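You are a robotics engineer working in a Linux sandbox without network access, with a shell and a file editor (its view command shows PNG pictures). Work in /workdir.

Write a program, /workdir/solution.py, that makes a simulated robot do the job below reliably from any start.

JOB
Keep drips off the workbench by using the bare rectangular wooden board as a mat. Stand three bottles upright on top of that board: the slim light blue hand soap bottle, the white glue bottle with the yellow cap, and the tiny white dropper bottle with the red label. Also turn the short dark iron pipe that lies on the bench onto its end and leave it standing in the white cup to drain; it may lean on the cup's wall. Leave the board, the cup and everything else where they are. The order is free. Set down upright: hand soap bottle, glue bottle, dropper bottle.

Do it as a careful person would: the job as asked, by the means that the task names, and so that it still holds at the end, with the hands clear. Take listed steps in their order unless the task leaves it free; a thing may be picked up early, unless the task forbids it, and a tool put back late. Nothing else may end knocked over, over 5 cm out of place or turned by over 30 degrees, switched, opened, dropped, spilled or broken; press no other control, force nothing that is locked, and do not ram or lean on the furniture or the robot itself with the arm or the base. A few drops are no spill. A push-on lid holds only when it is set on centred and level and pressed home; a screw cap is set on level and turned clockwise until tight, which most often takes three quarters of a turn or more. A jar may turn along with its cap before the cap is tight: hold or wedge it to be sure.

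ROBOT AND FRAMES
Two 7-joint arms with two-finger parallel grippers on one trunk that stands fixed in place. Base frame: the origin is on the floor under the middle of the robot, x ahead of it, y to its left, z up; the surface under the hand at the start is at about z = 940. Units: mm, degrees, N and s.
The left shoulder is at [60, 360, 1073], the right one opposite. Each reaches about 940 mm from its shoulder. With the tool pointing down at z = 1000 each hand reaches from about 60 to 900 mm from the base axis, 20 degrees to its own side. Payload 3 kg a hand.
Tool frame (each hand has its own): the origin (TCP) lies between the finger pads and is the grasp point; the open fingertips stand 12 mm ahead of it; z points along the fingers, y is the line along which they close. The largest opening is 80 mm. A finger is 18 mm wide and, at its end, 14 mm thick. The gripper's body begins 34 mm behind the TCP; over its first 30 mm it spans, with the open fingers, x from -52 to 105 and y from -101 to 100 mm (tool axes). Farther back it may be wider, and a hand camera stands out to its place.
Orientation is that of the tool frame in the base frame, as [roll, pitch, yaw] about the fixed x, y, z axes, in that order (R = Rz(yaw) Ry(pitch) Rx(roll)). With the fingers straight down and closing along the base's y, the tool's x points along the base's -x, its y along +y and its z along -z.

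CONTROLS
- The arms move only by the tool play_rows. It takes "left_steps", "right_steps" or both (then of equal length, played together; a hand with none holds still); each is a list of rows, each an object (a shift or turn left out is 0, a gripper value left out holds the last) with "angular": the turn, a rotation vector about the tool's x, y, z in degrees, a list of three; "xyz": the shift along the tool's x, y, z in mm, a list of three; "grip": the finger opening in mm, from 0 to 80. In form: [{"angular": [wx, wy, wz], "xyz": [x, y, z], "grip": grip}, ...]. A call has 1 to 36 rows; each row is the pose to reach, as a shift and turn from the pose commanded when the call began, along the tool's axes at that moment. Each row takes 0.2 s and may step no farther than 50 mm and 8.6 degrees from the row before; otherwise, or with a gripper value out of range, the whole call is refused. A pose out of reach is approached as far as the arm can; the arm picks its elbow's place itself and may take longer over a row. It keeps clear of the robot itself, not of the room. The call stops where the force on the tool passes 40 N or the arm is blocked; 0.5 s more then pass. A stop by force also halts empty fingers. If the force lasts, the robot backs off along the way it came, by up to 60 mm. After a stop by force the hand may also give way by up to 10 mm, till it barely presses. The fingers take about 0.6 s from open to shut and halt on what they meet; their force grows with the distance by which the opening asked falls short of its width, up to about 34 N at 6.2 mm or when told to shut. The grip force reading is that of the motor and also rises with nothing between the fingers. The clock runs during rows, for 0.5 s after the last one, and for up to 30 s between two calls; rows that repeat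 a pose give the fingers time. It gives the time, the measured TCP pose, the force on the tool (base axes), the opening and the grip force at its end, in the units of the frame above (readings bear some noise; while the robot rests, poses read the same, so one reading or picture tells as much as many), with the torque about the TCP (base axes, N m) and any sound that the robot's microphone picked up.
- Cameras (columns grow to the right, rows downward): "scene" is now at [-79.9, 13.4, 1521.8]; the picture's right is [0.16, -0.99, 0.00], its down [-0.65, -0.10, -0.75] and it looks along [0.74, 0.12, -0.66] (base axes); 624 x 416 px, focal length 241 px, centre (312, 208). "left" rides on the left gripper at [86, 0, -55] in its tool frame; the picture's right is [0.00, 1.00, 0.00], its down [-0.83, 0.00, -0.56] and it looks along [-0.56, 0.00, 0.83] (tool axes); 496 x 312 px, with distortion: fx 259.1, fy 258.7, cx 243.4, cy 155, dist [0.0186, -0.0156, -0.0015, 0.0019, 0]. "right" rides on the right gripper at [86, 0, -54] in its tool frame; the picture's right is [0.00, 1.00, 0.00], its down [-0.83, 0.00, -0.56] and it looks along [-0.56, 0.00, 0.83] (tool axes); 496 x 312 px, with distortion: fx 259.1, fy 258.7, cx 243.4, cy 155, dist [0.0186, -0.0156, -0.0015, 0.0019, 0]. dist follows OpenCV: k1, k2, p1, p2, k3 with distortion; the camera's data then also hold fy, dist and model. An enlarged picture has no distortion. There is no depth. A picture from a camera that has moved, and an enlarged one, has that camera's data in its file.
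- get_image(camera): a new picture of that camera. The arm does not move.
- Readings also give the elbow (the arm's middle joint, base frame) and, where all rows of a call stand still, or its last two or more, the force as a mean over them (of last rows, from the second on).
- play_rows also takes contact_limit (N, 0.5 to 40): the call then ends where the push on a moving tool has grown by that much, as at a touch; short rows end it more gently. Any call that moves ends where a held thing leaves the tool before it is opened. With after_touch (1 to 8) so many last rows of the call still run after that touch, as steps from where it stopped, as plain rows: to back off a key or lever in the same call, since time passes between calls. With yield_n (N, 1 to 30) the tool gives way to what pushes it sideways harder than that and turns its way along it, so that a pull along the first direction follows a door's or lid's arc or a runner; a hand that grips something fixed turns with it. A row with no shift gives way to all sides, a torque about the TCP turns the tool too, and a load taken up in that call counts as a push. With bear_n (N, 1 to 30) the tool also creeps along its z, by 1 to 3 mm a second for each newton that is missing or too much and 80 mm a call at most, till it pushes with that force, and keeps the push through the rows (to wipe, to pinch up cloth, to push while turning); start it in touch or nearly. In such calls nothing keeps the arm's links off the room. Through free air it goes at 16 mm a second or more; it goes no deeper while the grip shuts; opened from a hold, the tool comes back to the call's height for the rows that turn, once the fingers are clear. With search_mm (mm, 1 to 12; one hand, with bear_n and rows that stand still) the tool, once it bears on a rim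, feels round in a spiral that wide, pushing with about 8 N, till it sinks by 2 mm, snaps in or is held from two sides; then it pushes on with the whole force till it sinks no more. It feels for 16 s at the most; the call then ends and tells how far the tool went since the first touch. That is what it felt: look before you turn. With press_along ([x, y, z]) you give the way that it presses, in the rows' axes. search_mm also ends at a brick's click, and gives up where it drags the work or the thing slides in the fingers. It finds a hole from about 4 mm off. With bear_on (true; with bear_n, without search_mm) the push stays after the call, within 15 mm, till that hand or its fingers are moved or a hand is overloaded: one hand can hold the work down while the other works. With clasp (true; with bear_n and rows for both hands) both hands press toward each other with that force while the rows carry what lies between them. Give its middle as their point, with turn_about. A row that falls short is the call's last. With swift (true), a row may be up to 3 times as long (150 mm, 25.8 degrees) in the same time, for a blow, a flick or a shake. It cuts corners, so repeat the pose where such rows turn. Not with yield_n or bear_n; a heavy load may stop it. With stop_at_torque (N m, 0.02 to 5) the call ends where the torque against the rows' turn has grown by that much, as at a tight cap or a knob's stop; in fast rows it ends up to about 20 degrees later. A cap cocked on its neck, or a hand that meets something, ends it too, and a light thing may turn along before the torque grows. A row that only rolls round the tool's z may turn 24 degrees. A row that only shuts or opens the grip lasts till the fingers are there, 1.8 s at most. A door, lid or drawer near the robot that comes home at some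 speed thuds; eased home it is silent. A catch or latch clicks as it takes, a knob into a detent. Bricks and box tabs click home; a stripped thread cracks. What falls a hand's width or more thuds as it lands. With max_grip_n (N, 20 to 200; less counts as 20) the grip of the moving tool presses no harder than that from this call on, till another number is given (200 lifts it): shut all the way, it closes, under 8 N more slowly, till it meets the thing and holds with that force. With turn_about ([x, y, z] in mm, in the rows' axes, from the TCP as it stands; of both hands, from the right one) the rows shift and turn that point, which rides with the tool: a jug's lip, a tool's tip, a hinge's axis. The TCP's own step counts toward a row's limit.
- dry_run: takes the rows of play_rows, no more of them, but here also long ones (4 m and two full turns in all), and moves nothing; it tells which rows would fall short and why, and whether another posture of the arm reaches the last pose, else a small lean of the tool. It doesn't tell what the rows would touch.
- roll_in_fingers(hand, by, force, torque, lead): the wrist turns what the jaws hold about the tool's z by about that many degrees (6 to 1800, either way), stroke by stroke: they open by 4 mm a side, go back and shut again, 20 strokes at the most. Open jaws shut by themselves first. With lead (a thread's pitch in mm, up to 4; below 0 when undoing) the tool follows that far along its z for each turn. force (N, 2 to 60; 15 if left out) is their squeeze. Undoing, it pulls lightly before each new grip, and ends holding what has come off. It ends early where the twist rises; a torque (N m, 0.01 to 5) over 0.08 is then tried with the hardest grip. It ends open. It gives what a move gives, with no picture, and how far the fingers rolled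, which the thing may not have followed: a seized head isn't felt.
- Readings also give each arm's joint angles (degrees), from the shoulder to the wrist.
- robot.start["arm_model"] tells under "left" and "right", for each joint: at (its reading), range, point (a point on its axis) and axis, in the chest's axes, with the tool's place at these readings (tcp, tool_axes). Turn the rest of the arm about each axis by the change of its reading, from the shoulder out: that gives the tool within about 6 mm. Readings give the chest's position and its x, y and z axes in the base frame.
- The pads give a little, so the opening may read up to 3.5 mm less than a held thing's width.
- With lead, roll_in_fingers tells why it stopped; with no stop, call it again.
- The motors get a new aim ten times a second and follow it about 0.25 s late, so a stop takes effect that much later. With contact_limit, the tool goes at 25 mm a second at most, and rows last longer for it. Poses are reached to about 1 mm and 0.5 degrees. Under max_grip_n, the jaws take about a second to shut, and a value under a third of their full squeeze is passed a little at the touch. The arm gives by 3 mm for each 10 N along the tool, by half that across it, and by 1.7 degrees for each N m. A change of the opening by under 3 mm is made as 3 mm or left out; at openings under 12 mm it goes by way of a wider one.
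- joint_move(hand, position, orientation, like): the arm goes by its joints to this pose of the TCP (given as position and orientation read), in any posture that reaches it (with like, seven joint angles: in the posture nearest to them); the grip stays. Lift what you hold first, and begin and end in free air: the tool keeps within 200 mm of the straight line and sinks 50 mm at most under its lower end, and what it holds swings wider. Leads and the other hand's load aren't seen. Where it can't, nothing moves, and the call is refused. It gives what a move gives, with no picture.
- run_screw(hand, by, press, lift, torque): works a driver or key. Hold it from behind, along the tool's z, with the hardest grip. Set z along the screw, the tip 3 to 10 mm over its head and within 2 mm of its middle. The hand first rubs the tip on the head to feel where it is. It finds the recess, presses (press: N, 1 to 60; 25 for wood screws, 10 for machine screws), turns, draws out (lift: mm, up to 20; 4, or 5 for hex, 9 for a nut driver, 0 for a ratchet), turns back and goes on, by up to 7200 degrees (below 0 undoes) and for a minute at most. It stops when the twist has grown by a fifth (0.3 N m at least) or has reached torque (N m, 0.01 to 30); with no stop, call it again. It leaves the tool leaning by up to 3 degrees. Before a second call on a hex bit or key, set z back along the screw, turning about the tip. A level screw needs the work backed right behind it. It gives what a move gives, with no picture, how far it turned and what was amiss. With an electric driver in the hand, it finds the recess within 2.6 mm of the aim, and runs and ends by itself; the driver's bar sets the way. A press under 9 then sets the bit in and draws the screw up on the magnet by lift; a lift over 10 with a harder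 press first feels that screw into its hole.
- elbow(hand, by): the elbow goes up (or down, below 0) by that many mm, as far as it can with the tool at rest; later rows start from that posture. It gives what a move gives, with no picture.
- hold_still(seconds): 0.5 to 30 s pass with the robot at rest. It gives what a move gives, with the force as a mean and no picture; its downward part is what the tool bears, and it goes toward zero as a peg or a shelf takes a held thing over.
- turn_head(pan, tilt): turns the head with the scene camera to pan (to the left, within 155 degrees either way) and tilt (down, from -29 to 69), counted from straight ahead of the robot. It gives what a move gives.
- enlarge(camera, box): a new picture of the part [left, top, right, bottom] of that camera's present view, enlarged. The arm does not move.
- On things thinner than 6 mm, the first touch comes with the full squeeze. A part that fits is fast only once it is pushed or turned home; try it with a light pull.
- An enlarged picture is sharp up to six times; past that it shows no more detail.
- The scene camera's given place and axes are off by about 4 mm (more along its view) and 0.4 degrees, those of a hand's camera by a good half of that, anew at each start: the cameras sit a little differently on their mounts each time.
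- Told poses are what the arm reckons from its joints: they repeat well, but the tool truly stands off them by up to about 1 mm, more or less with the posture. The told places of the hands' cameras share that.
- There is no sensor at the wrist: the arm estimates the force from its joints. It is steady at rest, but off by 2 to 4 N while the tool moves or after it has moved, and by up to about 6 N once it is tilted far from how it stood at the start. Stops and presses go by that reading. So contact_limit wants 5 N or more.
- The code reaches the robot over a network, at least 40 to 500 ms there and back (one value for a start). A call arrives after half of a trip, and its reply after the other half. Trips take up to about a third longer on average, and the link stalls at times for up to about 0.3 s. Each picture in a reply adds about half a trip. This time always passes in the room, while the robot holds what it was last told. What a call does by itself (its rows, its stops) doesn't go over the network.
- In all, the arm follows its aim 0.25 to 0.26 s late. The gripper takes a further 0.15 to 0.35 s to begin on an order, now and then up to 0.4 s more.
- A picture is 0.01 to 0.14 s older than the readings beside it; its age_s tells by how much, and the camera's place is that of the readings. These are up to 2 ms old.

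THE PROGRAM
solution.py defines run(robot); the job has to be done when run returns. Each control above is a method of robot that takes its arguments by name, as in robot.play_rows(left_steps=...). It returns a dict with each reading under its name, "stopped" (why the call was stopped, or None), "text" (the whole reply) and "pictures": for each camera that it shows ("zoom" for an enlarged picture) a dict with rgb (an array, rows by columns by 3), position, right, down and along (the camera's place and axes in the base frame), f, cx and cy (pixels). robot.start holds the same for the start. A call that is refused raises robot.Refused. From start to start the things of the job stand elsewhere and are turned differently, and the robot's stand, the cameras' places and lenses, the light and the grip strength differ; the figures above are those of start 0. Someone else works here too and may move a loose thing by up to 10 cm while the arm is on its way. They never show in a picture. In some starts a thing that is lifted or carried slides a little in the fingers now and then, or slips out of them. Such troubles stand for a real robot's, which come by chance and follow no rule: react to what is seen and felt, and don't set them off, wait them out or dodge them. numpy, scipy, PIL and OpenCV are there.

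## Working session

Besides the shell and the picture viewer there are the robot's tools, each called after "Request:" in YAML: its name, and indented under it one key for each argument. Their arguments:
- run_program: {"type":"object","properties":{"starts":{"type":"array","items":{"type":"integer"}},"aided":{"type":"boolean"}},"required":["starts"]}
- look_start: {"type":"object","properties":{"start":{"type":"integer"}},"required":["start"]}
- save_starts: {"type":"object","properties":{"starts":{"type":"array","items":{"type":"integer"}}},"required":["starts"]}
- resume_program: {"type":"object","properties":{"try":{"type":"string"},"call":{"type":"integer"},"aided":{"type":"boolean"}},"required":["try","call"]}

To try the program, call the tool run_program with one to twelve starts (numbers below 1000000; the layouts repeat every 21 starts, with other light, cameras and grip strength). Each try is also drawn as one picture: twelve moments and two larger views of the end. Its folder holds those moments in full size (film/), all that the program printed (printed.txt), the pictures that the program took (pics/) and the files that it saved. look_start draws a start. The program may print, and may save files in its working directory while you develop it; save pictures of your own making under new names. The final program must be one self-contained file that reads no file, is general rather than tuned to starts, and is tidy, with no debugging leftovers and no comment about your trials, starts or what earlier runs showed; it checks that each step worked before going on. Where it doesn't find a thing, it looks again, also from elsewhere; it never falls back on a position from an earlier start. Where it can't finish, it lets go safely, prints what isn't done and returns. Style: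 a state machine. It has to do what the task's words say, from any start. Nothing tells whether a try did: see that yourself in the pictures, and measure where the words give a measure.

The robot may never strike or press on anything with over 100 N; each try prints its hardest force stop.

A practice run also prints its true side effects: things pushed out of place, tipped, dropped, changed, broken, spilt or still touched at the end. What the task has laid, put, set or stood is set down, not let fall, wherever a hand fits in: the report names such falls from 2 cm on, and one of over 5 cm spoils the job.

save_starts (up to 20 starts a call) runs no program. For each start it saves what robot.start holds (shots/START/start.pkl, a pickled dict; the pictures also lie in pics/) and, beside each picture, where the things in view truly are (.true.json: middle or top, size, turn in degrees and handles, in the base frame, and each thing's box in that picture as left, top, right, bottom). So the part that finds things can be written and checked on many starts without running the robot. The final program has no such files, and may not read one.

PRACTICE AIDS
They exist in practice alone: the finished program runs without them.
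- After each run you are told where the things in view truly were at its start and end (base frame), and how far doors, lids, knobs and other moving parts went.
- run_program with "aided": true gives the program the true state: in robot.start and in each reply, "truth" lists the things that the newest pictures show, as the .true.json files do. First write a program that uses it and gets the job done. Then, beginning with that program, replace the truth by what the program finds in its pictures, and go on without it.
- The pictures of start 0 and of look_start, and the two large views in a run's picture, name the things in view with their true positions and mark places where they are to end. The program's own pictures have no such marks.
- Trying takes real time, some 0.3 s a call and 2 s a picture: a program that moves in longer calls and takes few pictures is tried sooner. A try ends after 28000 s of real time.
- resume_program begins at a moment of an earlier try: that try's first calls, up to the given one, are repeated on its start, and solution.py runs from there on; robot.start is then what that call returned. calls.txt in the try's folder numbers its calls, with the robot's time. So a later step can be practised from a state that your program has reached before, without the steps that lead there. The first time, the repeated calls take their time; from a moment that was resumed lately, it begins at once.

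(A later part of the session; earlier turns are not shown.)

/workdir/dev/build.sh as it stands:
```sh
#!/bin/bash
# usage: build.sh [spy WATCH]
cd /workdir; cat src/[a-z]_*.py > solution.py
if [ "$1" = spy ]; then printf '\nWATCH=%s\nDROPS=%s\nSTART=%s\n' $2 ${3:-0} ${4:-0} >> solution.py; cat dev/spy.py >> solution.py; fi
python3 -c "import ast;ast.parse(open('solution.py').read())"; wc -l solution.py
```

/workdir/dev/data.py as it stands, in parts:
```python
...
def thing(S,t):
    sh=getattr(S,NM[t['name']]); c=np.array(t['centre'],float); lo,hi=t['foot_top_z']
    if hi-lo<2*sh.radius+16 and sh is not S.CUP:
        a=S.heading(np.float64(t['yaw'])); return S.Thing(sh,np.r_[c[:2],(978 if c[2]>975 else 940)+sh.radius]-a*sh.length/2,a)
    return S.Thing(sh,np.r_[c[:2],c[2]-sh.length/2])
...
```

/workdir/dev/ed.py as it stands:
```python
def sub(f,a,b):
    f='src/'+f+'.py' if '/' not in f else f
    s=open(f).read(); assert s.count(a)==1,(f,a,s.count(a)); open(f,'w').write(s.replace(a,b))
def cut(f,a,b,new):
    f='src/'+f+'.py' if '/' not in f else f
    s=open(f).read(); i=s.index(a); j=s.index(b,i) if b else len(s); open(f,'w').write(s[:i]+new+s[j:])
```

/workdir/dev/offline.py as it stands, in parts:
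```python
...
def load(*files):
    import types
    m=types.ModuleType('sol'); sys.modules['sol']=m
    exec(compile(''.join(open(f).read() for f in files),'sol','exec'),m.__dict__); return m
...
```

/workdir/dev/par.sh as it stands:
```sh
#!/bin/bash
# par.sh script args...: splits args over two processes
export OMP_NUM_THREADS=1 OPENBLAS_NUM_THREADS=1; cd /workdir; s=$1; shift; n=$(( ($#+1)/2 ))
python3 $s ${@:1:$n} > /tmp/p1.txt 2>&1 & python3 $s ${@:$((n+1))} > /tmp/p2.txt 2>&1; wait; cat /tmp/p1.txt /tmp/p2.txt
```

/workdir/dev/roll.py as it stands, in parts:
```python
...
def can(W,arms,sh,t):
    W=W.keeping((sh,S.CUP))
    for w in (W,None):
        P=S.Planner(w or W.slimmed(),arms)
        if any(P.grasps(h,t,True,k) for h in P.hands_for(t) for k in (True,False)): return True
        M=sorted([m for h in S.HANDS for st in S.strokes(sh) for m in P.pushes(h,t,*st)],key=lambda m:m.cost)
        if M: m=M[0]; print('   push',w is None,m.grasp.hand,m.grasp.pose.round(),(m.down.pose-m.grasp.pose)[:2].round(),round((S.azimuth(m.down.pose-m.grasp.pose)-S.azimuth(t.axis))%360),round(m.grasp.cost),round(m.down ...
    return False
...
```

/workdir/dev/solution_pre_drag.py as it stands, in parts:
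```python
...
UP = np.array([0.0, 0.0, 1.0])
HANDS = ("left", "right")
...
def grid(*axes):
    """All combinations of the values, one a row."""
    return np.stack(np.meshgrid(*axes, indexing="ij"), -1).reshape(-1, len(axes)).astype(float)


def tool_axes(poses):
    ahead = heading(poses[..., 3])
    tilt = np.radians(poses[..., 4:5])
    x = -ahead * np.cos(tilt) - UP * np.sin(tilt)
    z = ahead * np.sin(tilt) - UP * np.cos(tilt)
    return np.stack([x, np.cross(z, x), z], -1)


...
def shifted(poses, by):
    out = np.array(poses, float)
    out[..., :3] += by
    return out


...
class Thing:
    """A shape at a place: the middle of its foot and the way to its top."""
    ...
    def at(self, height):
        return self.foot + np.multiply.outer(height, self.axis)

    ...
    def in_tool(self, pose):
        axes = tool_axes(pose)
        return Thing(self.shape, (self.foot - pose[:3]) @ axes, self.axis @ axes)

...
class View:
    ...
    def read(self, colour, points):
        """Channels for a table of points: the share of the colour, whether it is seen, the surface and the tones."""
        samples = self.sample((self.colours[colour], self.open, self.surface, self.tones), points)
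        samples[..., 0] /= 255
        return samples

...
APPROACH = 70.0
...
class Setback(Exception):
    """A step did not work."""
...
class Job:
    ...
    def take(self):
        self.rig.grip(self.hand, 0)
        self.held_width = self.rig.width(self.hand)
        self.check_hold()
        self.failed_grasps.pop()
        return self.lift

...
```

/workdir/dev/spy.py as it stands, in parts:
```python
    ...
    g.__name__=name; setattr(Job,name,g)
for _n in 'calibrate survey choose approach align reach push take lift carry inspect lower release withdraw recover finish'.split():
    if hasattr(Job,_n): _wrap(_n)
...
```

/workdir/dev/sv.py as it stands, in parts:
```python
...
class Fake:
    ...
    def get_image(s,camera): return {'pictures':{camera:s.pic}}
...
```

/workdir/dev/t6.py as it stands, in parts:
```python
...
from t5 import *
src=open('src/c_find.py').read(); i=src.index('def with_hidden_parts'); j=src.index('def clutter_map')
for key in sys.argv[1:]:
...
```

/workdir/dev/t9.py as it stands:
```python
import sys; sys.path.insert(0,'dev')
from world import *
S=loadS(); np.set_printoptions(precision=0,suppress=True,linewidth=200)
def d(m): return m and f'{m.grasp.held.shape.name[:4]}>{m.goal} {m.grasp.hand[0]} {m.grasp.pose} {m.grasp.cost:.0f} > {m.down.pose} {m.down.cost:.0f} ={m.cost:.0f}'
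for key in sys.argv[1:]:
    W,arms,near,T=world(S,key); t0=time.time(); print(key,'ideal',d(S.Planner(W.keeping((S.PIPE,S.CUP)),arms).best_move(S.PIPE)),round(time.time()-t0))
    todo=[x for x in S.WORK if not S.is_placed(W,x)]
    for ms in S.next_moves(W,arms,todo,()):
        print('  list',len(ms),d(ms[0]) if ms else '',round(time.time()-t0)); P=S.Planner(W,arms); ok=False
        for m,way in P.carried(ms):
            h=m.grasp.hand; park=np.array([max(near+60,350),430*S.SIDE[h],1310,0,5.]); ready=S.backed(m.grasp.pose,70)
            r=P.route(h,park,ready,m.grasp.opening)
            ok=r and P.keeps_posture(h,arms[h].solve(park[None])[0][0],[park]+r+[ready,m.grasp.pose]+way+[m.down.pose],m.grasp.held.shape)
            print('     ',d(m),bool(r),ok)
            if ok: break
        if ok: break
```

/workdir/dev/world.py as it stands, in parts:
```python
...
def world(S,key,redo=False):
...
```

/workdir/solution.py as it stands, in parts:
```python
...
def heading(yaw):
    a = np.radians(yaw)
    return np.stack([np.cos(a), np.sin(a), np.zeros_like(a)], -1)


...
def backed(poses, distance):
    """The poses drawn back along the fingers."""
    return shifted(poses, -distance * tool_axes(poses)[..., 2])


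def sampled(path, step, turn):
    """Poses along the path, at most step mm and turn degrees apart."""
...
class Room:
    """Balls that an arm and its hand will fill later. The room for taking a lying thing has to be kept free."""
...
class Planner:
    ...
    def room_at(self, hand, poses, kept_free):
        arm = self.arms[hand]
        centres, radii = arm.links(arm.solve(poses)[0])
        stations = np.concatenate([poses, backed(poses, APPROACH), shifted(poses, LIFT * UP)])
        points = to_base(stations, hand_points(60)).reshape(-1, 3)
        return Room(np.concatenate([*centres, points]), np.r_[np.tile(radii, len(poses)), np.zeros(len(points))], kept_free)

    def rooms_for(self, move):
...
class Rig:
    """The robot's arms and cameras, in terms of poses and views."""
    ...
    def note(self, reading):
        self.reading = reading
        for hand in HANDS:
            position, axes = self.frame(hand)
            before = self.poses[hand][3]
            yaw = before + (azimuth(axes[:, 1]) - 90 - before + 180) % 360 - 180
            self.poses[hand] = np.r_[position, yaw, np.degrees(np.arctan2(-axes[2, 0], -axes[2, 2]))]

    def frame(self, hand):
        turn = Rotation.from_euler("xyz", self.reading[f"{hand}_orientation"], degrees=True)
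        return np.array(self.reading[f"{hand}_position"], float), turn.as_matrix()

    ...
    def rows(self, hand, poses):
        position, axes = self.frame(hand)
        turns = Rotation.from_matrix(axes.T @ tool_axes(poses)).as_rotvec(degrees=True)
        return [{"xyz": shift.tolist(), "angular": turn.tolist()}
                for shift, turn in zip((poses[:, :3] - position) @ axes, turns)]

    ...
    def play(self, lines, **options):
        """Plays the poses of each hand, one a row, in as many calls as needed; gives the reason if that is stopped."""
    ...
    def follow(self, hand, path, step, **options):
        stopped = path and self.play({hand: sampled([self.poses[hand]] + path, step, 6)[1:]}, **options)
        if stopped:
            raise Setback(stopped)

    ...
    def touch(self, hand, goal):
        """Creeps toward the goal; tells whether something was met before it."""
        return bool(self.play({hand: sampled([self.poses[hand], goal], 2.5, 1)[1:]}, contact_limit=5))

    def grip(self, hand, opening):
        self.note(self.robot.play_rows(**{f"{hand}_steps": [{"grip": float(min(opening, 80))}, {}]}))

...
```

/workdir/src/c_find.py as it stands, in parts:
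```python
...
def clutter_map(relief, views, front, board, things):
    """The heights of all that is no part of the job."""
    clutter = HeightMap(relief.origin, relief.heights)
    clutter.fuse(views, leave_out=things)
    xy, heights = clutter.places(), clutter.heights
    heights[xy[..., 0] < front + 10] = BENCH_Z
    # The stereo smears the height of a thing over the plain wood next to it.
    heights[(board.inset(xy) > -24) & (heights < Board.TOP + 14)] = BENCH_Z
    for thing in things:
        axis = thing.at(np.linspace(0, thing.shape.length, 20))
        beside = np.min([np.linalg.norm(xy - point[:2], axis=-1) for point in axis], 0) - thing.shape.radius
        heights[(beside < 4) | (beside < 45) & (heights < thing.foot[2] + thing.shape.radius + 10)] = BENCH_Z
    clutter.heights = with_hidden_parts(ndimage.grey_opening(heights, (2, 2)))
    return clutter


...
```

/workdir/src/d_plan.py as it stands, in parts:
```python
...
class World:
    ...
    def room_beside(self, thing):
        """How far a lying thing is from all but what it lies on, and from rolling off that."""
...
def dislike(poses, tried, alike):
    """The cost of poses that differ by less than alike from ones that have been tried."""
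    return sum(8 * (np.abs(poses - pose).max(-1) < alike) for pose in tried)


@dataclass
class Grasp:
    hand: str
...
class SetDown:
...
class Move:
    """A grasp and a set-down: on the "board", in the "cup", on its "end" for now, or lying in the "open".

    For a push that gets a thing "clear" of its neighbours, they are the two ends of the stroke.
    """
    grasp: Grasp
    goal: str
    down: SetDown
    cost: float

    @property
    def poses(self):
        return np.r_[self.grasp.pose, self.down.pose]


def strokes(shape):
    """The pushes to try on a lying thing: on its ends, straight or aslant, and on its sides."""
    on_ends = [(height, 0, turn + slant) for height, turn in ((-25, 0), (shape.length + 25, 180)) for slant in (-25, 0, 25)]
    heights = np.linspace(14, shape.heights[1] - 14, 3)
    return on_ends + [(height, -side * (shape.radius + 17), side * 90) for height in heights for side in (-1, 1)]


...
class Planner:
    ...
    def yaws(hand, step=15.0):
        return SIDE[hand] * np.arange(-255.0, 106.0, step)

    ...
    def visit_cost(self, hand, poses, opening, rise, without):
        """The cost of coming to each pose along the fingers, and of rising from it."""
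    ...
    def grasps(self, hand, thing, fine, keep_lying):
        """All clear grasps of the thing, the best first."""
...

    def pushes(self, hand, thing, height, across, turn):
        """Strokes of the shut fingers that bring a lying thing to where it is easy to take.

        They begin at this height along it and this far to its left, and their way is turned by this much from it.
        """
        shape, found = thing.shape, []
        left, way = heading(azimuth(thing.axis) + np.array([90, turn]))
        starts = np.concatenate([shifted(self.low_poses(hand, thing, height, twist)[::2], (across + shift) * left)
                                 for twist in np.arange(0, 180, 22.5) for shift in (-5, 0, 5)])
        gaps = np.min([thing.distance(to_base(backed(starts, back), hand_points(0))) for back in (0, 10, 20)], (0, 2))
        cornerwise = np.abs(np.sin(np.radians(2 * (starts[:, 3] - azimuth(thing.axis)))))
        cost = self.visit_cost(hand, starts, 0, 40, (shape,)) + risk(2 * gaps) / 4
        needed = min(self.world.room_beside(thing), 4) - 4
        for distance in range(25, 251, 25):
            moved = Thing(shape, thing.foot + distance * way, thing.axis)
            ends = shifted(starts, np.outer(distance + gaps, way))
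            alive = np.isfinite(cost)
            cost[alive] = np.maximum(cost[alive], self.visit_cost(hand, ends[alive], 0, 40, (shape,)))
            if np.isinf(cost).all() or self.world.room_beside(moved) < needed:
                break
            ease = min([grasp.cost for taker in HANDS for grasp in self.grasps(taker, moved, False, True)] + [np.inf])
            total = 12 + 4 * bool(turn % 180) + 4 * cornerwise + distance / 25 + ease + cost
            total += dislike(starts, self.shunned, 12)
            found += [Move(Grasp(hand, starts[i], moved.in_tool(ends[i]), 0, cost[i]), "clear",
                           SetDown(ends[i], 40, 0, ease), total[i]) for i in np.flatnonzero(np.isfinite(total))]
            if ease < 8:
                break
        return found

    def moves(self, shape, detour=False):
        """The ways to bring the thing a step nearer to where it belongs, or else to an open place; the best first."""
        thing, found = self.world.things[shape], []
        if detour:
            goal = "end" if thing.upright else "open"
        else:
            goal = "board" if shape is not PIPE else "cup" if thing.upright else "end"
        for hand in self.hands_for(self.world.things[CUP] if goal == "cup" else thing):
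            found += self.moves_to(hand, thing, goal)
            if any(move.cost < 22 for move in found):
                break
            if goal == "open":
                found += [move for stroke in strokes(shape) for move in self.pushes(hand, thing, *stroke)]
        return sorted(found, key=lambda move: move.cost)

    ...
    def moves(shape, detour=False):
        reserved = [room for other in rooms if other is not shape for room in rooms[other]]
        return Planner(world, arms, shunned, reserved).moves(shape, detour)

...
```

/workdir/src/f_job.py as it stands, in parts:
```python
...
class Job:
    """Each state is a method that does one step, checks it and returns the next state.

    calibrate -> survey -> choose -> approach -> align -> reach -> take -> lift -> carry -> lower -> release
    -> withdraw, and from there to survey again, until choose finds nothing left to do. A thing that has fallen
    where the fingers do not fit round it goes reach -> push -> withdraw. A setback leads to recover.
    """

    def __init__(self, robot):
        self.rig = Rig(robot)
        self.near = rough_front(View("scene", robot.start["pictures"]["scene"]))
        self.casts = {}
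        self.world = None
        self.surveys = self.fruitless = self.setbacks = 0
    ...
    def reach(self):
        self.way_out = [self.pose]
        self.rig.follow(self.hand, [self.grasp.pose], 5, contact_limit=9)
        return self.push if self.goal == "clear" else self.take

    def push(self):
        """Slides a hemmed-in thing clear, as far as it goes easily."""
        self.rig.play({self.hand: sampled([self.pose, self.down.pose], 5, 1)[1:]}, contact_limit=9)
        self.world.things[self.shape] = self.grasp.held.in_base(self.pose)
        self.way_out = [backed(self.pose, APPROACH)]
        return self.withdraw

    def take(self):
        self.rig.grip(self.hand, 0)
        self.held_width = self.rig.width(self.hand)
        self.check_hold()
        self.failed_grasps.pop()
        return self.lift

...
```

```bash
cd /workdir; export OMP_NUM_THREADS=1 OPENBLAS_NUM_THREADS=1; cp -r src dev/src_pushes; cat dev/ed.py; PYTHONPATH=dev python3 - <<'E'
from ed import *
f='src/d_plan.py'
s=open(f).read()
a=s.index('def strokes(shape):'); b=s.index('@dataclass\nclass Room:')
s=s[:a]+s[b:]
a=s.index('    def pushes(self'); b=s.index('    def moves(self, shape')
s=s[:a]+'''    def pressing_poses(self, hand, thing):
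        """Poses with the lowest edge of the shut fingertips just over the ridge of a lying thing."""
        heights = np.linspace(8, thing.shape.heights[1] - 8, 4)
        height, aside, yaw, tilt = grid(heights, (-8, 0, 8), self.yaws(hand), np.arange(-50, 31, 10)).T
        poses = np.column_stack([thing.at(height) + (thing.shape.radius + 3) * UP, yaw, tilt])
        edges = np.column_stack([9 * np.sign(tilt), aside, np.full(len(poses), 12)])
        return shifted(poses, -np.einsum("nij,nj->ni", tool_axes(poses), edges)), (tilt / 35) ** 2 + np.abs(aside) / 8

    def drags(self, hand, thing):
        """Strokes of the fingertips that slide a lying thing lengthwise to where it is easy to take."""
        shape, found = thing.shape, []
        starts, awkward = self.pressing_poses(hand, thing)
        at_start = self.visit_cost(hand, starts, 0, 0, (shape,))
        awkward += dislike(starts, self.shunned, 12)
        needed = min(self.world.room_beside(thing), 4) - 4
        for way in (thing.axis, -thing.axis):
            cost = at_start.copy()
            for distance in range(25, 251, 25):
                moved, ends = Thing(shape, thing.foot + distance * way, thing.axis), shifted(starts, distance * way)
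                alive = np.isfinite(cost)
                if not alive.any() or self.world.room_beside(moved) < needed:
                    break
                cost[alive] = np.maximum(cost[alive], self.visit_cost(hand, ends[alive], 0, 0, (shape,)))
                ease = min((grasp.cost for taker in HANDS for grasp in self.grasps(taker, moved, False, True)),
                           default=np.inf)
                total = 12 + distance / 25 + ease + awkward + cost
                found += [Move(Grasp(hand, starts[i], thing.in_tool(starts[i]), 0, cost[i]), "clear",
                               SetDown(ends[i], 0, 0, ease), total[i]) for i in np.argsort(total)[:30] if total[i] < np.inf]
                if ease < 8:
                    break
        return found

'''+s[b:]
s=s.replace("found += [move for stroke in strokes(shape) for move in self.pushes(hand, thing, *stroke)]","found += self.drags(hand, thing)")
s=s.replace('For a push that gets','For a drag that gets')
open(f,'w').write(s)
sub('src/c_find.py',"        heights[(beside < 4) |","        heights = np.where(beside < 45, ndimage.grey_opening(heights, (5, 5)), heights)\n        heights[(beside < 4) |")
sub('dev/roll.py',"for st in S.strokes(sh) for m in P.pushes(h,t,*st)]","for m in P.drags(h,t)]")
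E
dev/build.sh; python3 dev/world.py 019_start105:1 019_start105:5; python3 dev/t9.py 019_start105:1 019_start105:5
```

```text
def sub(f,a,b):
    f='src/'+f+'.py' if '/' not in f else f
    s=open(f).read(); assert s.count(a)==1,(f,a,s.count(a)); open(f,'w').write(s.replace(a,b))
def cut(f,a,b,new):
    f='src/'+f+'.py' if '/' not in f else f
    s=open(f).read(); i=s.index(a); j=s.index(b,i) if b else len(s); open(f,'w').write(s[:i]+new+s[j:])
1723 solution.py
019_start105:1 ideal iron>clear r [ 629. -242.  983.  120.  -50.] 9 > [ 579. -241.  983.  120.  -50.] 8 =33 4
  list 1068 glue>board r [ 549. -276. 1085.   -0.   10.] 2 > [ 711.  -58. 1123.   -0.   10.] 2 =4 21
      glue>board r [ 549. -276. 1085.   -0.   10.] 2 > [ 711.  -58. 1123.   -0.   10.] 2 =4 True True
019_start105:5 ideal iron>clear r [ 629. -242.  983.  120.  -50.] 9 > [ 579. -241.  983.  120.  -50.] 8 =33 4
  list 36 iron>clear r [ 630. -237.  983.  165.  -50.] 10 > [ 580. -236.  983.  165.  -50.] 8 =35 13
      iron>clear r [ 630. -237.  983.  165.  -50.] 10 > [ 580. -236.  983.  165.  -50.] 8 =35 True True
```

```bash
cd /workdir; cat > dev/dragtest.py <<'E'

def run(robot):
    import pickle
    np.set_printoptions(precision=1,suppress=True,linewidth=200)
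    T={}
    class R:
        start=dict(pickle.load(open('/workdir/shots/105/start.pkl','rb')),**{k:v for k,v in robot.start.items() if k.startswith(('left_','right_'))}); Refused=robot.Refused
        def __getattr__(s,k): return getattr(robot,k)
    rig=Rig(R()); h='right'
    def show(w):
        for t in robot.get_image(camera='scene')['truth']+robot.get_image(camera=h)['truth']: T[t['name']]=t
        p=T['iron pipe nipple']; print(w,rig.poses[h],rig.reading[h+'_force'],p['centre'],p['yaw'],T['mixing cup']['centre'],(rig.reading.get('stopped') or '')[:60])
        return np.array(p['centre'],float),p['yaw']
    c,yaw=show('start'); rig.grip(h,0); c0=c.copy()
    p0=np.array([630,-237,983,165,-50.])
    rig.follow(h,[np.r_[backed(p0,70)[:2],1310,165,0],np.r_[backed(p0,70)[:2],1200,165,-50],backed(p0,70)],40)
    for depth,kind,step in ((0,'pos',5),(2.5,'pos',5),(0,'bear',5)):
        p=shifted(p0,(c-c0)*[1,1,0])
        rig.follow(h,[backed(p,30)],20); rig.follow(h,[p],5,contact_limit=9); show('above')
        print(rig.touch(h,shifted(p,-9*UP))); show('touch')
        q=shifted(rig.poses[h],-depth*UP); goal=shifted(q,[-25,0,0])
        if kind=='pos': rig.play({h:np.r_[[q,q],sampled([q,goal],step,1)[1:]]})
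        else: rig.note(robot.play_rows(right_steps=[{}]*4+rig.rows(h,sampled([q,goal],step,1)[1:]),bear_n=9,press_along=(-UP@rig.frame(h)[1]).tolist()))
        show(f'drag {kind} {depth}')
        rig.follow(h,[backed(rig.poses[h],30)],10); c,yaw=show('up')
    robot.hold_still(seconds=4); show('later')
E
dev/build.sh; cat dev/dragtest.py >> solution.py
```

```text
1723 solution.py
```

Request:
resume_program:
  try: "017_start105"
  call: 568
  aided: true

```text
start 105: the program ran to its end; ended at 891 s after 48 calls; force stops 0; side effects: none; picture: runs/024_start105/film.png
truly, at the start (base frame, mm): hand cleaner bottle middle [812.0, 152.0, 1035.0], turned 1.0 degrees; sample board middle [650.0, -29.0, 959.0], turned -178.0 degrees; wood glue bottle middle [549.0, -276.0, 1025.0], turned 130.0 degrees; water test dropper bottle middle [597.0, 151.0, 985.0], turned 48.0 degrees; iron pipe nipple middle [674.0, 279.0, 953.0], turned -121.0 degrees; mixing cup middle [657.0, -300.0, 988.0], turned 4.0 degrees; torch gas knob middle [854.0, 542.0, 1225.0], turned to 0.0 degrees (shut 0.0, open 120.0); shop rag middle [664.0, 484.0, 960.0], its own corners [[598.0, 562.0, 943.0], [585.0, 456.0, 947.0], [665.0, 377.0, 947.0], [731.0, 532.0, 943.0]], 39% lying open; leak finder can middle [780.0, 530.0, 1025.0], turned -100.0 degrees; green tape roll middle [920.0, 90.0, 1199.0], turned -90.0 degrees; cutting oil can middle [760.0, 571.0, 1030.0], turned -80.0 degrees; spa filter box middle [920.0, 180.0, 1057.0], turned -90.0 degrees; laser level middle [890.0, 453.0, 1025.0], turned -90.0 degrees; propane torch middle [880.0, 550.0, 1186.0], turned -90.0 degrees
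truly, at the end (base frame, mm): hand cleaner bottle middle [706.0, 7.0, 1073.0], turned -70.0 degrees; sample board middle [650.0, -29.0, 959.0], turned -178.0 degrees; wood glue bottle middle [710.0, -58.0, 1063.0], turned 128.0 degrees; water test dropper bottle middle [586.0, 6.0, 1023.0], turned 56.0 degrees; iron pipe nipple middle [618.0, -247.0, 953.0], turned 179.0 degrees; mixing cup middle [657.0, -301.0, 988.0], turned 3.0 degrees; fuse pack middle [801.0, -194.0, 982.0], turned -90.0 degrees; iron tee middle [803.0, -313.0, 951.0], turned -70.0 degrees; primer spray can middle [865.0, -238.0, 1035.0], turned -90.0 degrees; drain auger box middle [801.0, -36.0, 982.0], turned -90.0 degrees; linseed oil bottle middle [920.0, -306.0, 1050.0], turned -90.0 degrees; fire starter box middle [814.0, -514.0, 1045.0], turned -90.0 degrees; shop rag middle [664.0, 484.0, 960.0], its own corners [[598.0, 562.0, 943.0], [585.0, 456.0, 947.0], [665.0, 377.0, 947.0], [731.0, 532.0, 943.0]], 39% lying open; torch gas knob middle [854.0, 542.0, 1225.0], turned to 0.0 degrees (shut 0.0, open 120.0); torch igniter button middle [861.0, 542.0, 1270.0], slid to -0.0 (shut 0.0, open 4.0); cutting oil can middle [760.0, 571.0, 1030.0], turned -80.0 degrees
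truly, parts that move: torch gas knob turns from 0 (shut) to 120 (open) degrees: 0 at the start, 0 to 0 on the way, 0 at the end; torch igniter button slides from 0 (shut) to 4 (open) mm: -0 at the start, -0 to -0 on the way, -0 at the end
start [ 450.  -429.  1310.1   -0.     5.2] [-1.3, 0.5, 1.5] [673.0, -246.0, 953.0] 179.0 [657.0, -301.0, 988.0] 
above [ 630.7 -236.8  983.7  165.2  -49.9] [-2.2, 0.2, 0.9] [673.0, -246.0, 953.0] 179.0 [657.0, -301.0, 988.0] 
True
touch [ 630.6 -236.5  979.8  164.7  -49.9] [-2.4, -0.3, 1.8] [673.0, -248.0, 953.0] 179.0 [657.0, -301.0, 988.0] stopped in row 4 (right hand): the force on the tool changed
drag pos 0 [ 605.3 -236.8  979.3  164.7  -49.9] [-0.8, 0.8, -0.1] [672.0, -248.0, 953.0] 179.0 [657.0, -301.0, 988.0] 
up [ 582.8 -230.8  998.2  164.7  -49.9] [-1.3, 1.2, 1.8] [672.0, -248.0, 953.0] 179.0 [657.0, -301.0, 988.0] 
above [ 629.  -239.1  982.5  165.1  -50. ] [-0.9, -0.5, 2.8] [672.0, -248.0, 953.0] 179.0 [657.0, -301.0, 988.0] 
True
touch [ 628.6 -239.1  979.8  165.1  -50.1] [-0.9, -1.0, 4.2] [672.0, -248.0, 953.0] 179.0 [657.0, -301.0, 988.0] stopped in row 4 (right hand): the force on the tool changed
drag pos 2.5 [ 604.6 -238.6  979.4  165.2  -50.3] [3.4, 1.1, 5.4] [648.0, -247.0, 953.0] 179.0 [657.0, -301.0, 988.0] 
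up [ 582.1 -232.7  996.3  165.1  -50.1] [-0.6, -1.1, 0.9] [645.0, -247.0, 953.0] 179.0 [657.0, -301.0, 988.0] 
above [ 601.9 -238.4  982.8  165.   -50.1] [-3.8, 0.7, 0.7] [645.0, -247.0, 953.0] 179.0 [657.0, -301.0, 988.0] 
True
touch [ 601.3 -237.9  979.8  165.   -50.1] [-2.9, 0.3, 3.0] [645.0, -247.0, 953.0] 179.0 [657.0, -301.0, 988.0] stopped in row 4 (right hand): the force on the tool changed
drag bear 0 [ 578.  -238.1  979.1  165.1  -50.4] [3.2, -1.0, 9.1] [622.0, -247.0, 953.0] 179.0 [657.0, -301.0, 988.0] 
up [ 554.4 -232.1  995.9  165.1  -50.1] [0.5, -0.5, -0.7] [618.0, -247.0, 953.0] 179.0 [657.0, -301.0, 988.0] 
later [ 554.4 -232.1  995.9  165.1  -50.1] [0.5, -0.5, -0.7] [618.0, -247.0, 953.0] 179.0 [657.0, -301.0, 988.0]
```

```bash
cd /workdir; export OMP_NUM_THREADS=1 OPENBLAS_NUM_THREADS=1; PYTHONPATH=dev python3 - <<'E'
from ed import *
sub('f_job','return self.push if','return self.drag if')
cut('f_job','    def push(self):','    def take(self):','''    def drag(self):
        """Presses on a hemmed-in thing and slides it clear."""
        if not self.rig.touch(self.hand, shifted(self.pose, -9 * UP)):
            raise Setback(f"the fingertips did not meet the {self.shape.name}")
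        stroke = (self.down.pose - self.grasp.pose)[:3]
        pressed = shifted(self.pose, -3 * UP)
        self.way_out = [backed(shifted(self.pose, stroke), APPROACH)]
        self.rig.follow(self.hand, [pressed, shifted(pressed, stroke)], 8)
        self.world.things[self.shape].foot += stroke
        return self.withdraw

''')
sub('f_job','reach -> push -> withdraw','reach -> drag -> withdraw')
sub('dev/spy.py','reach push take','reach drag take')
E
grep -n "self.grasp.pose\[:3\] +=" src/f_job.py; dev/build.sh; dev/par.sh dev/roll.py 10 33 36 40 55 66 76 84 92 101 109 133 159 161
```

```text
177:        self.grasp.pose[:3] += seen.middle - expected.middle
1727 solution.py
10 OK iron cup 134,-318,13 y123
   push False right [438. -85. 983. 180. -20.] [  -6. -125.] 360 5 8
33 OK iron free 223,-99,13 y-93
36 OK iron free 206,383,13 y-35
   push False right [ 449. -281.  983.  120.  -40.] [-47. -18.] 0 5 9
40 OK iron cup 83,-262,13 y-159
55 BAD iron clutter 225,-174,13 y-68
   push False right [592.  10. 982.  -0. -10.] [-8. 24.] 180 1 8
66 OK iron board 53,-29,13 y-70
   push False right [ 746. -195.  982.   -0.  -10.] [ -32. -172.] 180 10 8
76 OK iron free 196,-181,13 y80
   push False right [ 611. -250.  983.  135.  -40.] [ 7. 49.] 180 7 8
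84 OK iron cup 98,-292,13 y-98
   push False right [651.  57. 982.  90.  10.] [-75.  -1.] 0 3 7
92 OK iron board 133,51,13 y-179
101 OK iron free 295,300,13 y-49
109 BAD iron clutter 227,-172,13 y-61
133 BAD iron clutter 233,-108,13 y-98
   push False right [ 449. -204.  982.   30.   10.] [ -8. -75.] 0 10 9
159 OK iron clutter 238,-166,13 y-96
   push False right [795. -65. 983. 180. -40.] [-12. 175.] 180 10 8
161 OK iron clutter 239,-107,13 y-86
```

```bash
cd /workdir; export OMP_NUM_THREADS=1 OPENBLAS_NUM_THREADS=1; PYTHONPATH=dev python3 - <<'E'
from ed import *
cut('f_job','    def drag(self):','    def take(self):','''    def drag(self):
        """Presses on a hemmed-in thing and slides it clear."""
        thing = self.world.things[self.shape]
        if not self.rig.touch(self.hand, shifted(self.pose, -9 * UP)):
            raise Setback(f"the fingertips did not meet the {self.shape.name}")
        stroke = thing.axis * ((self.down.pose - self.grasp.pose)[:3] @ thing.axis)
        pressed = shifted(self.pose, -3 * UP)
        self.rig.follow(self.hand, [pressed, shifted(pressed, stroke)], 8)
        thing.foot = thing.foot + stroke
        self.way_out = [backed(self.pose, APPROACH)]
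        return self.withdraw

''')
sub('d_plan','''                found += [Move(Grasp(hand, starts[i], thing.in_tool(starts[i]), 0, cost[i]), "clear",
                               SetDown(ends[i], 0, 0, ease), total[i]) for i in np.argsort(total)[:30] if total[i] < np.inf]
''','''                found += [Move(Grasp(hand, starts[i], thing.in_tool(starts[i]), 0, cost[i]), "clear",
                               SetDown(ends[i], 0, 0, ease), total[i])
                          for i in np.argsort(total)[:30] if np.isfinite(total[i])]
''')
sub('d_plan','''        return Room(np.concatenate([*centres, points]), np.r_[np.tile(radii, len(poses)), np.zeros(len(points))], kept_free)
''','''        radii = np.r_[np.tile(radii, len(poses)), np.zeros(len(points))]
        return Room(np.concatenate([*centres, points]), radii, kept_free)
''')
E
dev/build.sh; awk 'length>120{print FILENAME": "FNR": "length}' solution.py; cat dev/plantest.py dev/par.sh; python3 -m pyflakes solution.py 2>&1 | head; dev/build.sh spy False 0 105
```

```text
1730 solution.py
import sys; sys.path.insert(0,'dev')
from world import *
S=loadS()
if __name__=='__main__':
  for s in sys.argv[1:]:
    W,arms,xe,T=world(S,s,'REDO' in os.environ)
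    t=time.time(); out=f'{s[-9:]}:'
    ax,ay=T["drain auger box"]["centre"][:2]
    todo=[x for x in S.WORK if not S.is_placed(W,x)]; n=0
    while todo and n<8:
        n+=1
        M=next((x for ms in S.next_moves(W,arms,todo,()) for x in S.Planner(W,arms).carried(ms)),None)
        if M is None: W=W.slimmed(); out+=' SLIM'; M=next((x for ms in S.next_moves(W,arms,todo,()) for x in S.Planner(W,arms).carried(ms)),None)
        if M is None: out+=' STUCK '+str([x.name for x in todo]); break
        m=M[0]; g,d=m.grasp,m.down; sh=g.held.shape
        out+=f' {sh.name[:4]}>{m.goal} {g.hand[0]} {g.cost:.0f}+{d.cost:.0f} y{g.pose[3]:.0f} t{g.pose[4]:.0f}>{d.pose[4]:.0f}'
        if m.goal in('end','open'): out+=f' @{d.pose[0]:.0f},{d.pose[1]:.0f},{g.held.in_base(d.pose).foot[2]:.0f} d{np.linalg.norm((d.pose-g.pose)[:2]):.0f}'
        P=S.Planner(W,arms); park=np.array([max(xe+60,350),430*S.SIDE[g.hand],1310,0,5.])
        r1=P.route(g.hand,park,S.backed(g.pose,70),g.opening); r2=P.route(g.hand,S.shifted(g.pose,[0,0,S.LIFT]),S.shifted(d.pose,[0,0,d.rise]),25,g.held)
        W.things[sh]=g.held.in_base(d.pose)
        r3=P.route(g.hand,S.backed(d.pose,70),park,d.opening)
        if not(r1 and r2 and r3): out+=f' NOROUTE{bool(r1),bool(r2),bool(r3)}'
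        else:
            out+=f' h{max(g.held.in_base(p).points()[:,2].min() for p in r2)-940:.0f}'
            if m.goal=='cup':
                M_=np.array([g.held.in_base(p).foot for p in r2]); k=np.abs(M_[:,1]-W.board.centre[1]).argmin(); out+=f' X{M_[k,0]-W.board.centre[0]:.0f},{M_[k,2]-940:.0f}'
            q4=arms[g.hand].solve(np.array(r1+r2+r3))[0][:,3].min()
            if q4<45: out+=f' q{q4:.0f}'
        out+='|'
        if m.goal in('board','cup'): todo.remove(sh)
    print(out,f'{time.time()-t:.0f}s',flush=True)
#!/bin/bash
# par.sh script args...: splits args over two processes
export OMP_NUM_THREADS=1 OPENBLAS_NUM_THREADS=1; cd /workdir; s=$1; shift; n=$(( ($#+1)/2 ))
python3 $s ${@:1:$n} > /tmp/p1.txt 2>&1 & python3 $s ${@:$((n+1))} > /tmp/p2.txt 2>&1; wait; cat /tmp/p1.txt /tmp/p2.txt
python3.13: No module named pyflakes
1801 solution.py
```

Request:
resume_program:
  try: "017_start105"
  call: 568
  aided: true

```text
start 105: the program ran to its end; ended at 1422 s after 353 calls; force stops 0; side effects: none; picture: runs/025_start105/film.png
truly, at the start (base frame, mm): hand cleaner bottle middle [812.0, 152.0, 1035.0], turned 1.0 degrees; sample board middle [650.0, -29.0, 959.0], turned -178.0 degrees; wood glue bottle middle [549.0, -276.0, 1025.0], turned 130.0 degrees; water test dropper bottle middle [597.0, 151.0, 985.0], turned 48.0 degrees; iron pipe nipple middle [674.0, 279.0, 953.0], turned -121.0 degrees; mixing cup middle [657.0, -300.0, 988.0], turned 4.0 degrees; torch gas knob middle [854.0, 542.0, 1225.0], turned to 0.0 degrees (shut 0.0, open 120.0); shop rag middle [664.0, 484.0, 960.0], its own corners [[598.0, 562.0, 943.0], [585.0, 456.0, 947.0], [665.0, 377.0, 947.0], [731.0, 532.0, 943.0]], 39% lying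 open; leak finder can middle [780.0, 530.0, 1025.0], turned -100.0 degrees; green tape roll middle [920.0, 90.0, 1199.0], turned -90.0 degrees; cutting oil can middle [760.0, 571.0, 1030.0], turned -80.0 degrees; spa filter box middle [920.0, 180.0, 1057.0], turned -90.0 degrees; laser level middle [890.0, 453.0, 1025.0], turned -90.0 degrees; propane torch middle [880.0, 550.0, 1186.0], turned -90.0 degrees
truly, at the end (base frame, mm): hand cleaner bottle middle [706.0, 7.0, 1073.0], turned -70.0 degrees; sample board middle [650.0, -29.0, 959.0], turned -178.0 degrees; wood glue bottle middle [710.0, -58.0, 1063.0], turned 128.0 degrees; water test dropper bottle middle [586.0, 6.0, 1023.0], turned 56.0 degrees; iron pipe nipple middle [655.0, -306.0, 994.0], turned 121.0 degrees; mixing cup middle [656.0, -305.0, 988.0], turned 1.0 degrees; shop rag middle [664.0, 484.0, 960.0], its own corners [[598.0, 562.0, 943.0], [585.0, 456.0, 947.0], [665.0, 377.0, 947.0], [731.0, 532.0, 943.0]], 39% lying open; torch gas knob middle [854.0, 542.0, 1225.0], turned to 0.0 degrees (shut 0.0, open 120.0); torch igniter button middle [861.0, 542.0, 1270.0], slid to -0.0 (shut 0.0, open 4.0); cutting oil can middle [760.0, 571.0, 1030.0], turned -80.0 degrees; screwdriver middle [550.0, 632.0, 953.0], turned -86.0 degrees; leak finder can middle [780.0, 530.0, 1025.0], turned -100.0 degrees
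truly, parts that move: torch gas knob turns from 0 (shut) to 120 (open) degrees: 0 at the start, 0 to 0 on the way, 0 at the end; torch igniter button slides from 0 (shut) to 4 (open) mm: -0 at the start, -0 to -0 on the way, -0 at the end
carry: stopped in row 18 (right hand): the held thing left the tool; the commanded pose is now the measured one
Done.
```

```bash
cd /workdir; grep -E "SEEN|PLAN|SETBACK|MOVED|maxrss" runs/025_start105/log.txt | cut -c1-200; awk '/^(drag|release|lower)/{p=1} /^(survey|withdraw)/{p=0} p' runs/025_start105/log.txt | cut -c1-200
```

```text
   SETBACK joint_move right [-65.7, -39.7, 34.1, 112.6, 24.3, 96.9, -33.5] None
   SEEN front 510 board e1 hand e1 glue e1 drop e1 iron e1L cup e4
   PLAN iron clear r [ 630. -243.  983.  120.  -50.] 13 -> [ 580. -242.  983.  120.  -50.] 8 41s
   SEEN front 510 board e1 hand e0 glue e1 drop e1 iron e0L cup e3
   PLAN iron clear r [ 607. -251.  983.  135.  -20.] 5 -> [ 582. -251.  983.  135.  -20.] 8 32s
   SEEN front 510 board e1 hand e1 glue e1 drop e1 iron e1L cup e3
   PLAN iron end r [ 591. -250.  957.    1.   30.] 12 -> [ 579. -195. 1025.  105.  -60.] 6 29s
   MOVED mixing cup [657.0, -302.0, 988.0] -> [658.0, -305.0, 988.0] yaw 3.0 1.0 tilt 0 in lift
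   SETBACK carry stopped in row 18 (right hand): the held thing left the tool; the commanded pose is now th
   SETBACK joint_move right [-50.9, -34.3, 26.3, 112.9, 17.1, 94.0, -26.2] None
   SEEN front 510 board e1 hand e1 glue e1 drop e1 iron e1L cup e2
   PLAN iron end r [ 547. -155.  957.  -43.  -35.] 9 -> [ 579. -405. 1010.   75.   55.] 9 32s
   SEEN front 510 board e1 hand e1 glue e1 drop e1 iron e1 cup e3
   PLAN iron cup r [ 582. -398. 1015.   90.    0.] 3 -> [ 658. -302. 1019.   90.   -0.] 14 26s
   SETBACK joint_move right [-49.5, -34.3, 25.7, 113.2, 16.2, 93.6, -25.2] None
   SEEN front 510 board e1 hand e1 glue e1 drop e1 iron e4 cup e3
maxrss 295 cpu 334
drag 66
  67 950.2 r 5 [ 629.2 -242.3  979.8  120.   -50.3] w 0.0 F [0.1, 0.6, 1.4] gap [25.] stopped in row 4 (right hand): the force on the tool changed by as muc 
  68 952.6 r 9 [ 578.9 -241.4  976.8  120.   -50.2] w 0.0 F [-0.5, -0.6, 2.3] gap [25.]  
drag 122
  123 1045.3 r 5 [ 603.7 -253.6  979.6  135.1  -20.3] w 0.0 F [-0.8, 0.1, 0.8] gap [25.] stopped in row 4 (right hand): the force on the tool changed by as muc 
  124 1046.8 r 5 [ 583.  -253.4  979.5  135.1  -20.4] w 0.0 F [1.6, -0.1, 6.2] gap [25.]  
lower 242
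  243 1264.7 r 20 [ 578.6 -404.2 1010.    74.8   55.1] w 25.4 F [-1.8, -0.5, 1.6] gap [25.] stopped in row 18 (right hand): the force on the tool changed by as mu 
  244 1265.8 r 5 [ 579.  -404.2 1009.9   74.9   55. ] w 25.4 F [-2.3, -0.6, 2.0] gap [25.] stopped in row 3 (right hand): the force on the tool changed by as muc 
release 244
  245 1267.2 r 2 [ 579.  -404.2 1009.9   74.9   55. ] w 49.5 F [-2.4, -0.4, 1.9] gap [25.]  
lower 305
  306 1366.7 r 36 [ 656.3 -305.  1062.1   90.     0.2] w 25.4 F [-0.8, -0.4, 1.1] gap [25.]  
  307 1371.4 r 22 [ 656.3 -304.5 1019.    90.     0.2] w 25.4 F [-1.3, -0.6, 1.7] gap [25.] stopped in row 21 (right hand): the force on the tool changed by as mu 
  308 1372.6 r 5 [ 655.8 -304.4 1019.    90.     0.2] w 25.4 F [-0.9, -0.7, 1.6] gap [25.] stopped in row 3 (right hand): the force on the tool changed by as muc 
release 308
  309 1373.8 r 2 [ 655.5 -304.6 1019.    90.    -0.3] w 32.3 F [-1.6, -0.5, 2.1] gap [25.]  
```

View /workdir/runs/025_start105/film.png

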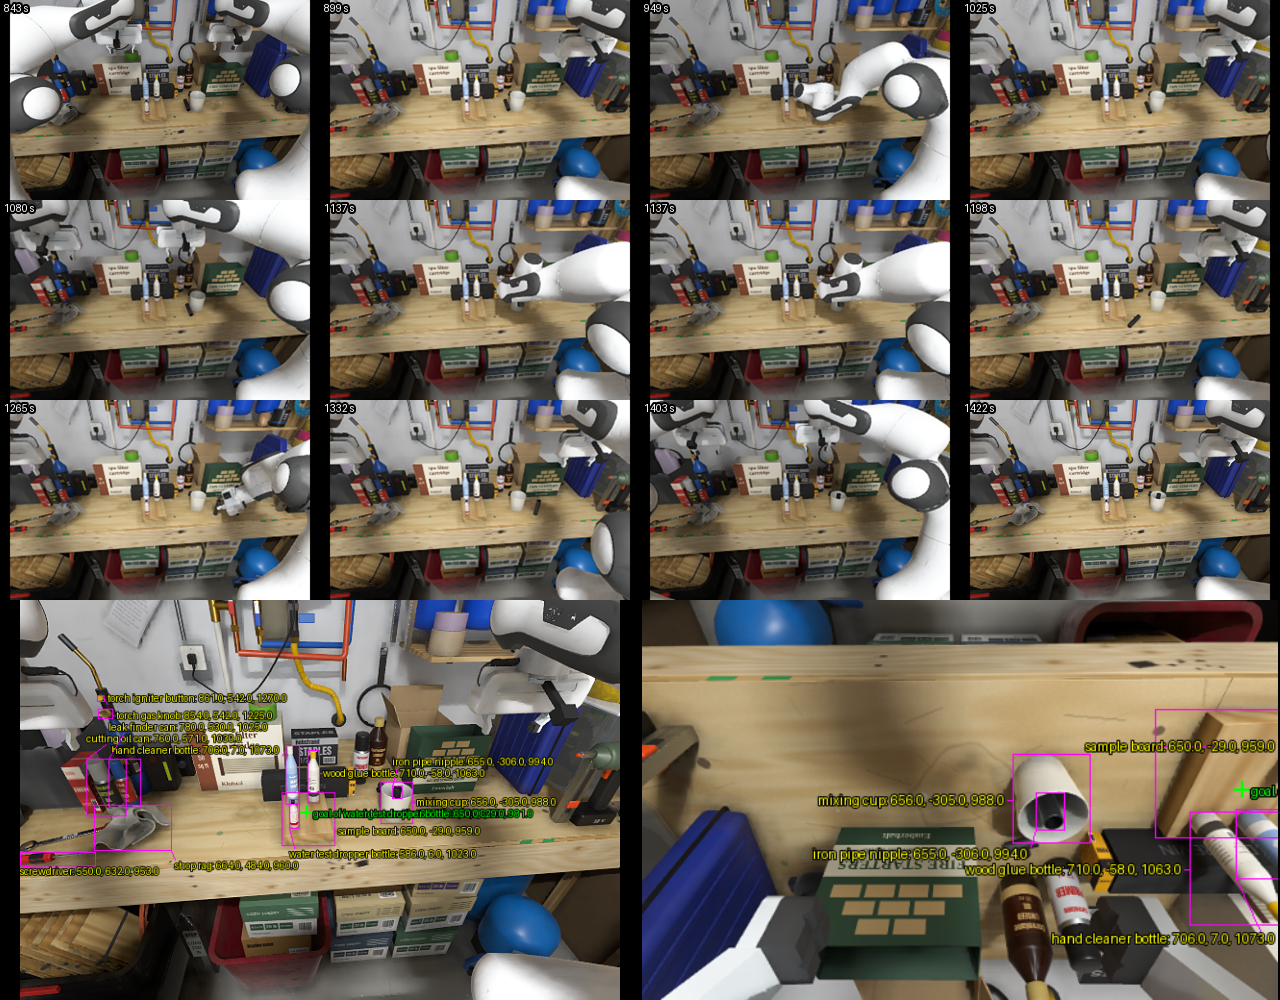

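```bash
cd /workdir; export OMP_NUM_THREADS=1 OPENBLAS_NUM_THREADS=1; PYTHONPATH=dev python3 - <<'E'
from ed import *
cut('d_plan','    def pressing_poses(','    def drags(','''    def pressing_poses(self, hand, thing):
        """Poses with the lowest edge of the shut fingertips just over the ridge of a lying thing, and how poor each is.

        The edge holds best square across the ridge.
        """
        heights = np.linspace(8, thing.shape.heights[1] - 8, 4)
        height, aside, yaw, tilt = grid(heights, (-8, 0, 8), self.yaws(hand), np.arange(-50, 31, 10)).T
        poses = np.column_stack([thing.at(height) + (thing.shape.radius + 3) * UP, yaw, tilt])
        edges = np.column_stack([9 * np.sign(tilt), aside, np.full(len(poses), 12)])
        cost = (tilt / 35) ** 2 + np.abs(aside) / 8 + 10 * (heading(yaw + 90) @ thing.axis) ** 2
        return shifted(poses, -np.einsum("nij,nj->ni", tool_axes(poses), edges)), cost

''')
E
dev/build.sh; cp solution.py dev/solution_v2.py; python3 dev/t9.py 019_start105:5; REDO=1 timeout 560 dev/par.sh dev/plantest.py s4 s13 s12 s17 s19 s1 | cut -c1-420
```

```text
1734 solution.py
019_start105:5 ideal iron>clear r [ 630. -237.  983.  165.  -50.] 10 > [ 580. -236.  983.  165.  -50.] 8 =35 5
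  list 36 iron>clear r [ 630. -237.  983.  165.  -50.] 10 > [ 580. -236.  983.  165.  -50.] 8 =35 13
      iron>clear r [ 630. -237.  983.  165.  -50.] 10 > [ 580. -236.  983.  165.  -50.] 8 =35 True True
s4: iron>end l 10+10 y42 t25>-65 @656,55,978 d271 h81| iron>cup r 2+14 y-0 t0>0 h152 X-45,72| drop>board l 2+1 y0 t0>-0 h78| glue>board r 11+3 y188 t-60>-60 h134 q37| SLIM hand>board l 22+3 y-38 t55>55 h78| 65s
s13: drop>board l 3+3 y-30 t10>10 h78| hand>board l 2+5 y0 t0>-0 h78| iron>end l 11+10 y-5 t20>-70 @630,164,940 d86 h43| iron>cup r 5+15 y-0 t10>10 h154 X65,154| glue>board r 10+8 y150 t-70>-70 h154 q44| 75s
s12: drop>board l 5+2 y-30 t-10>-10 h94| hand>board l 2+4 y0 t0>-0 h78| iron>end l 16+11 y-151 t-20>70 @341,103,978 d122 h85| iron>cup r 4+17 y75 t-10>-10 h152 X-38,152| glue>board r 3+4 y-0 t10>10 h78| 87s
s17: hand>board l 3+4 y0 t20>20 h78| iron>end l 11+9 y-17 t20>-70 @703,-17,978 d158 h81| iron>cup r 3+14 y105 t0>-0 h152 X24,152| drop>board l 2+2 y0 t-10>-10 h78| glue>board r 4+4 y-0 t20>20 h94| 50s
s19: hand>board l 2+14 y0 t0>-0 h78| iron>end l 11+10 y-59 t30>-60 @480,116,940 d256 h46| iron>cup r 3+14 y-0 t0>-0 h154 X-31,74| drop>board l 2+1 y0 t0>-0 h78| glue>board r 3+4 y-0 t20>20 h78| 66s
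s1: iron>end l 19+10 y-96 t-25>65 @645,-52,978 d306 h91 q44| iron>cup r 2+14 y-0 t0>0 h152 X4,72| drop>board l 2+1 y-30 t0>-0 h78| glue>board r 2+1 y-15 t0>-0 h78| hand>board l 2+5 y0 t10>10 h78| 68s
```

```bash
cd /workdir; dev/build.sh; grep -c "DEV ONLY" solution.py
```

```text
1734 solution.py
0
```

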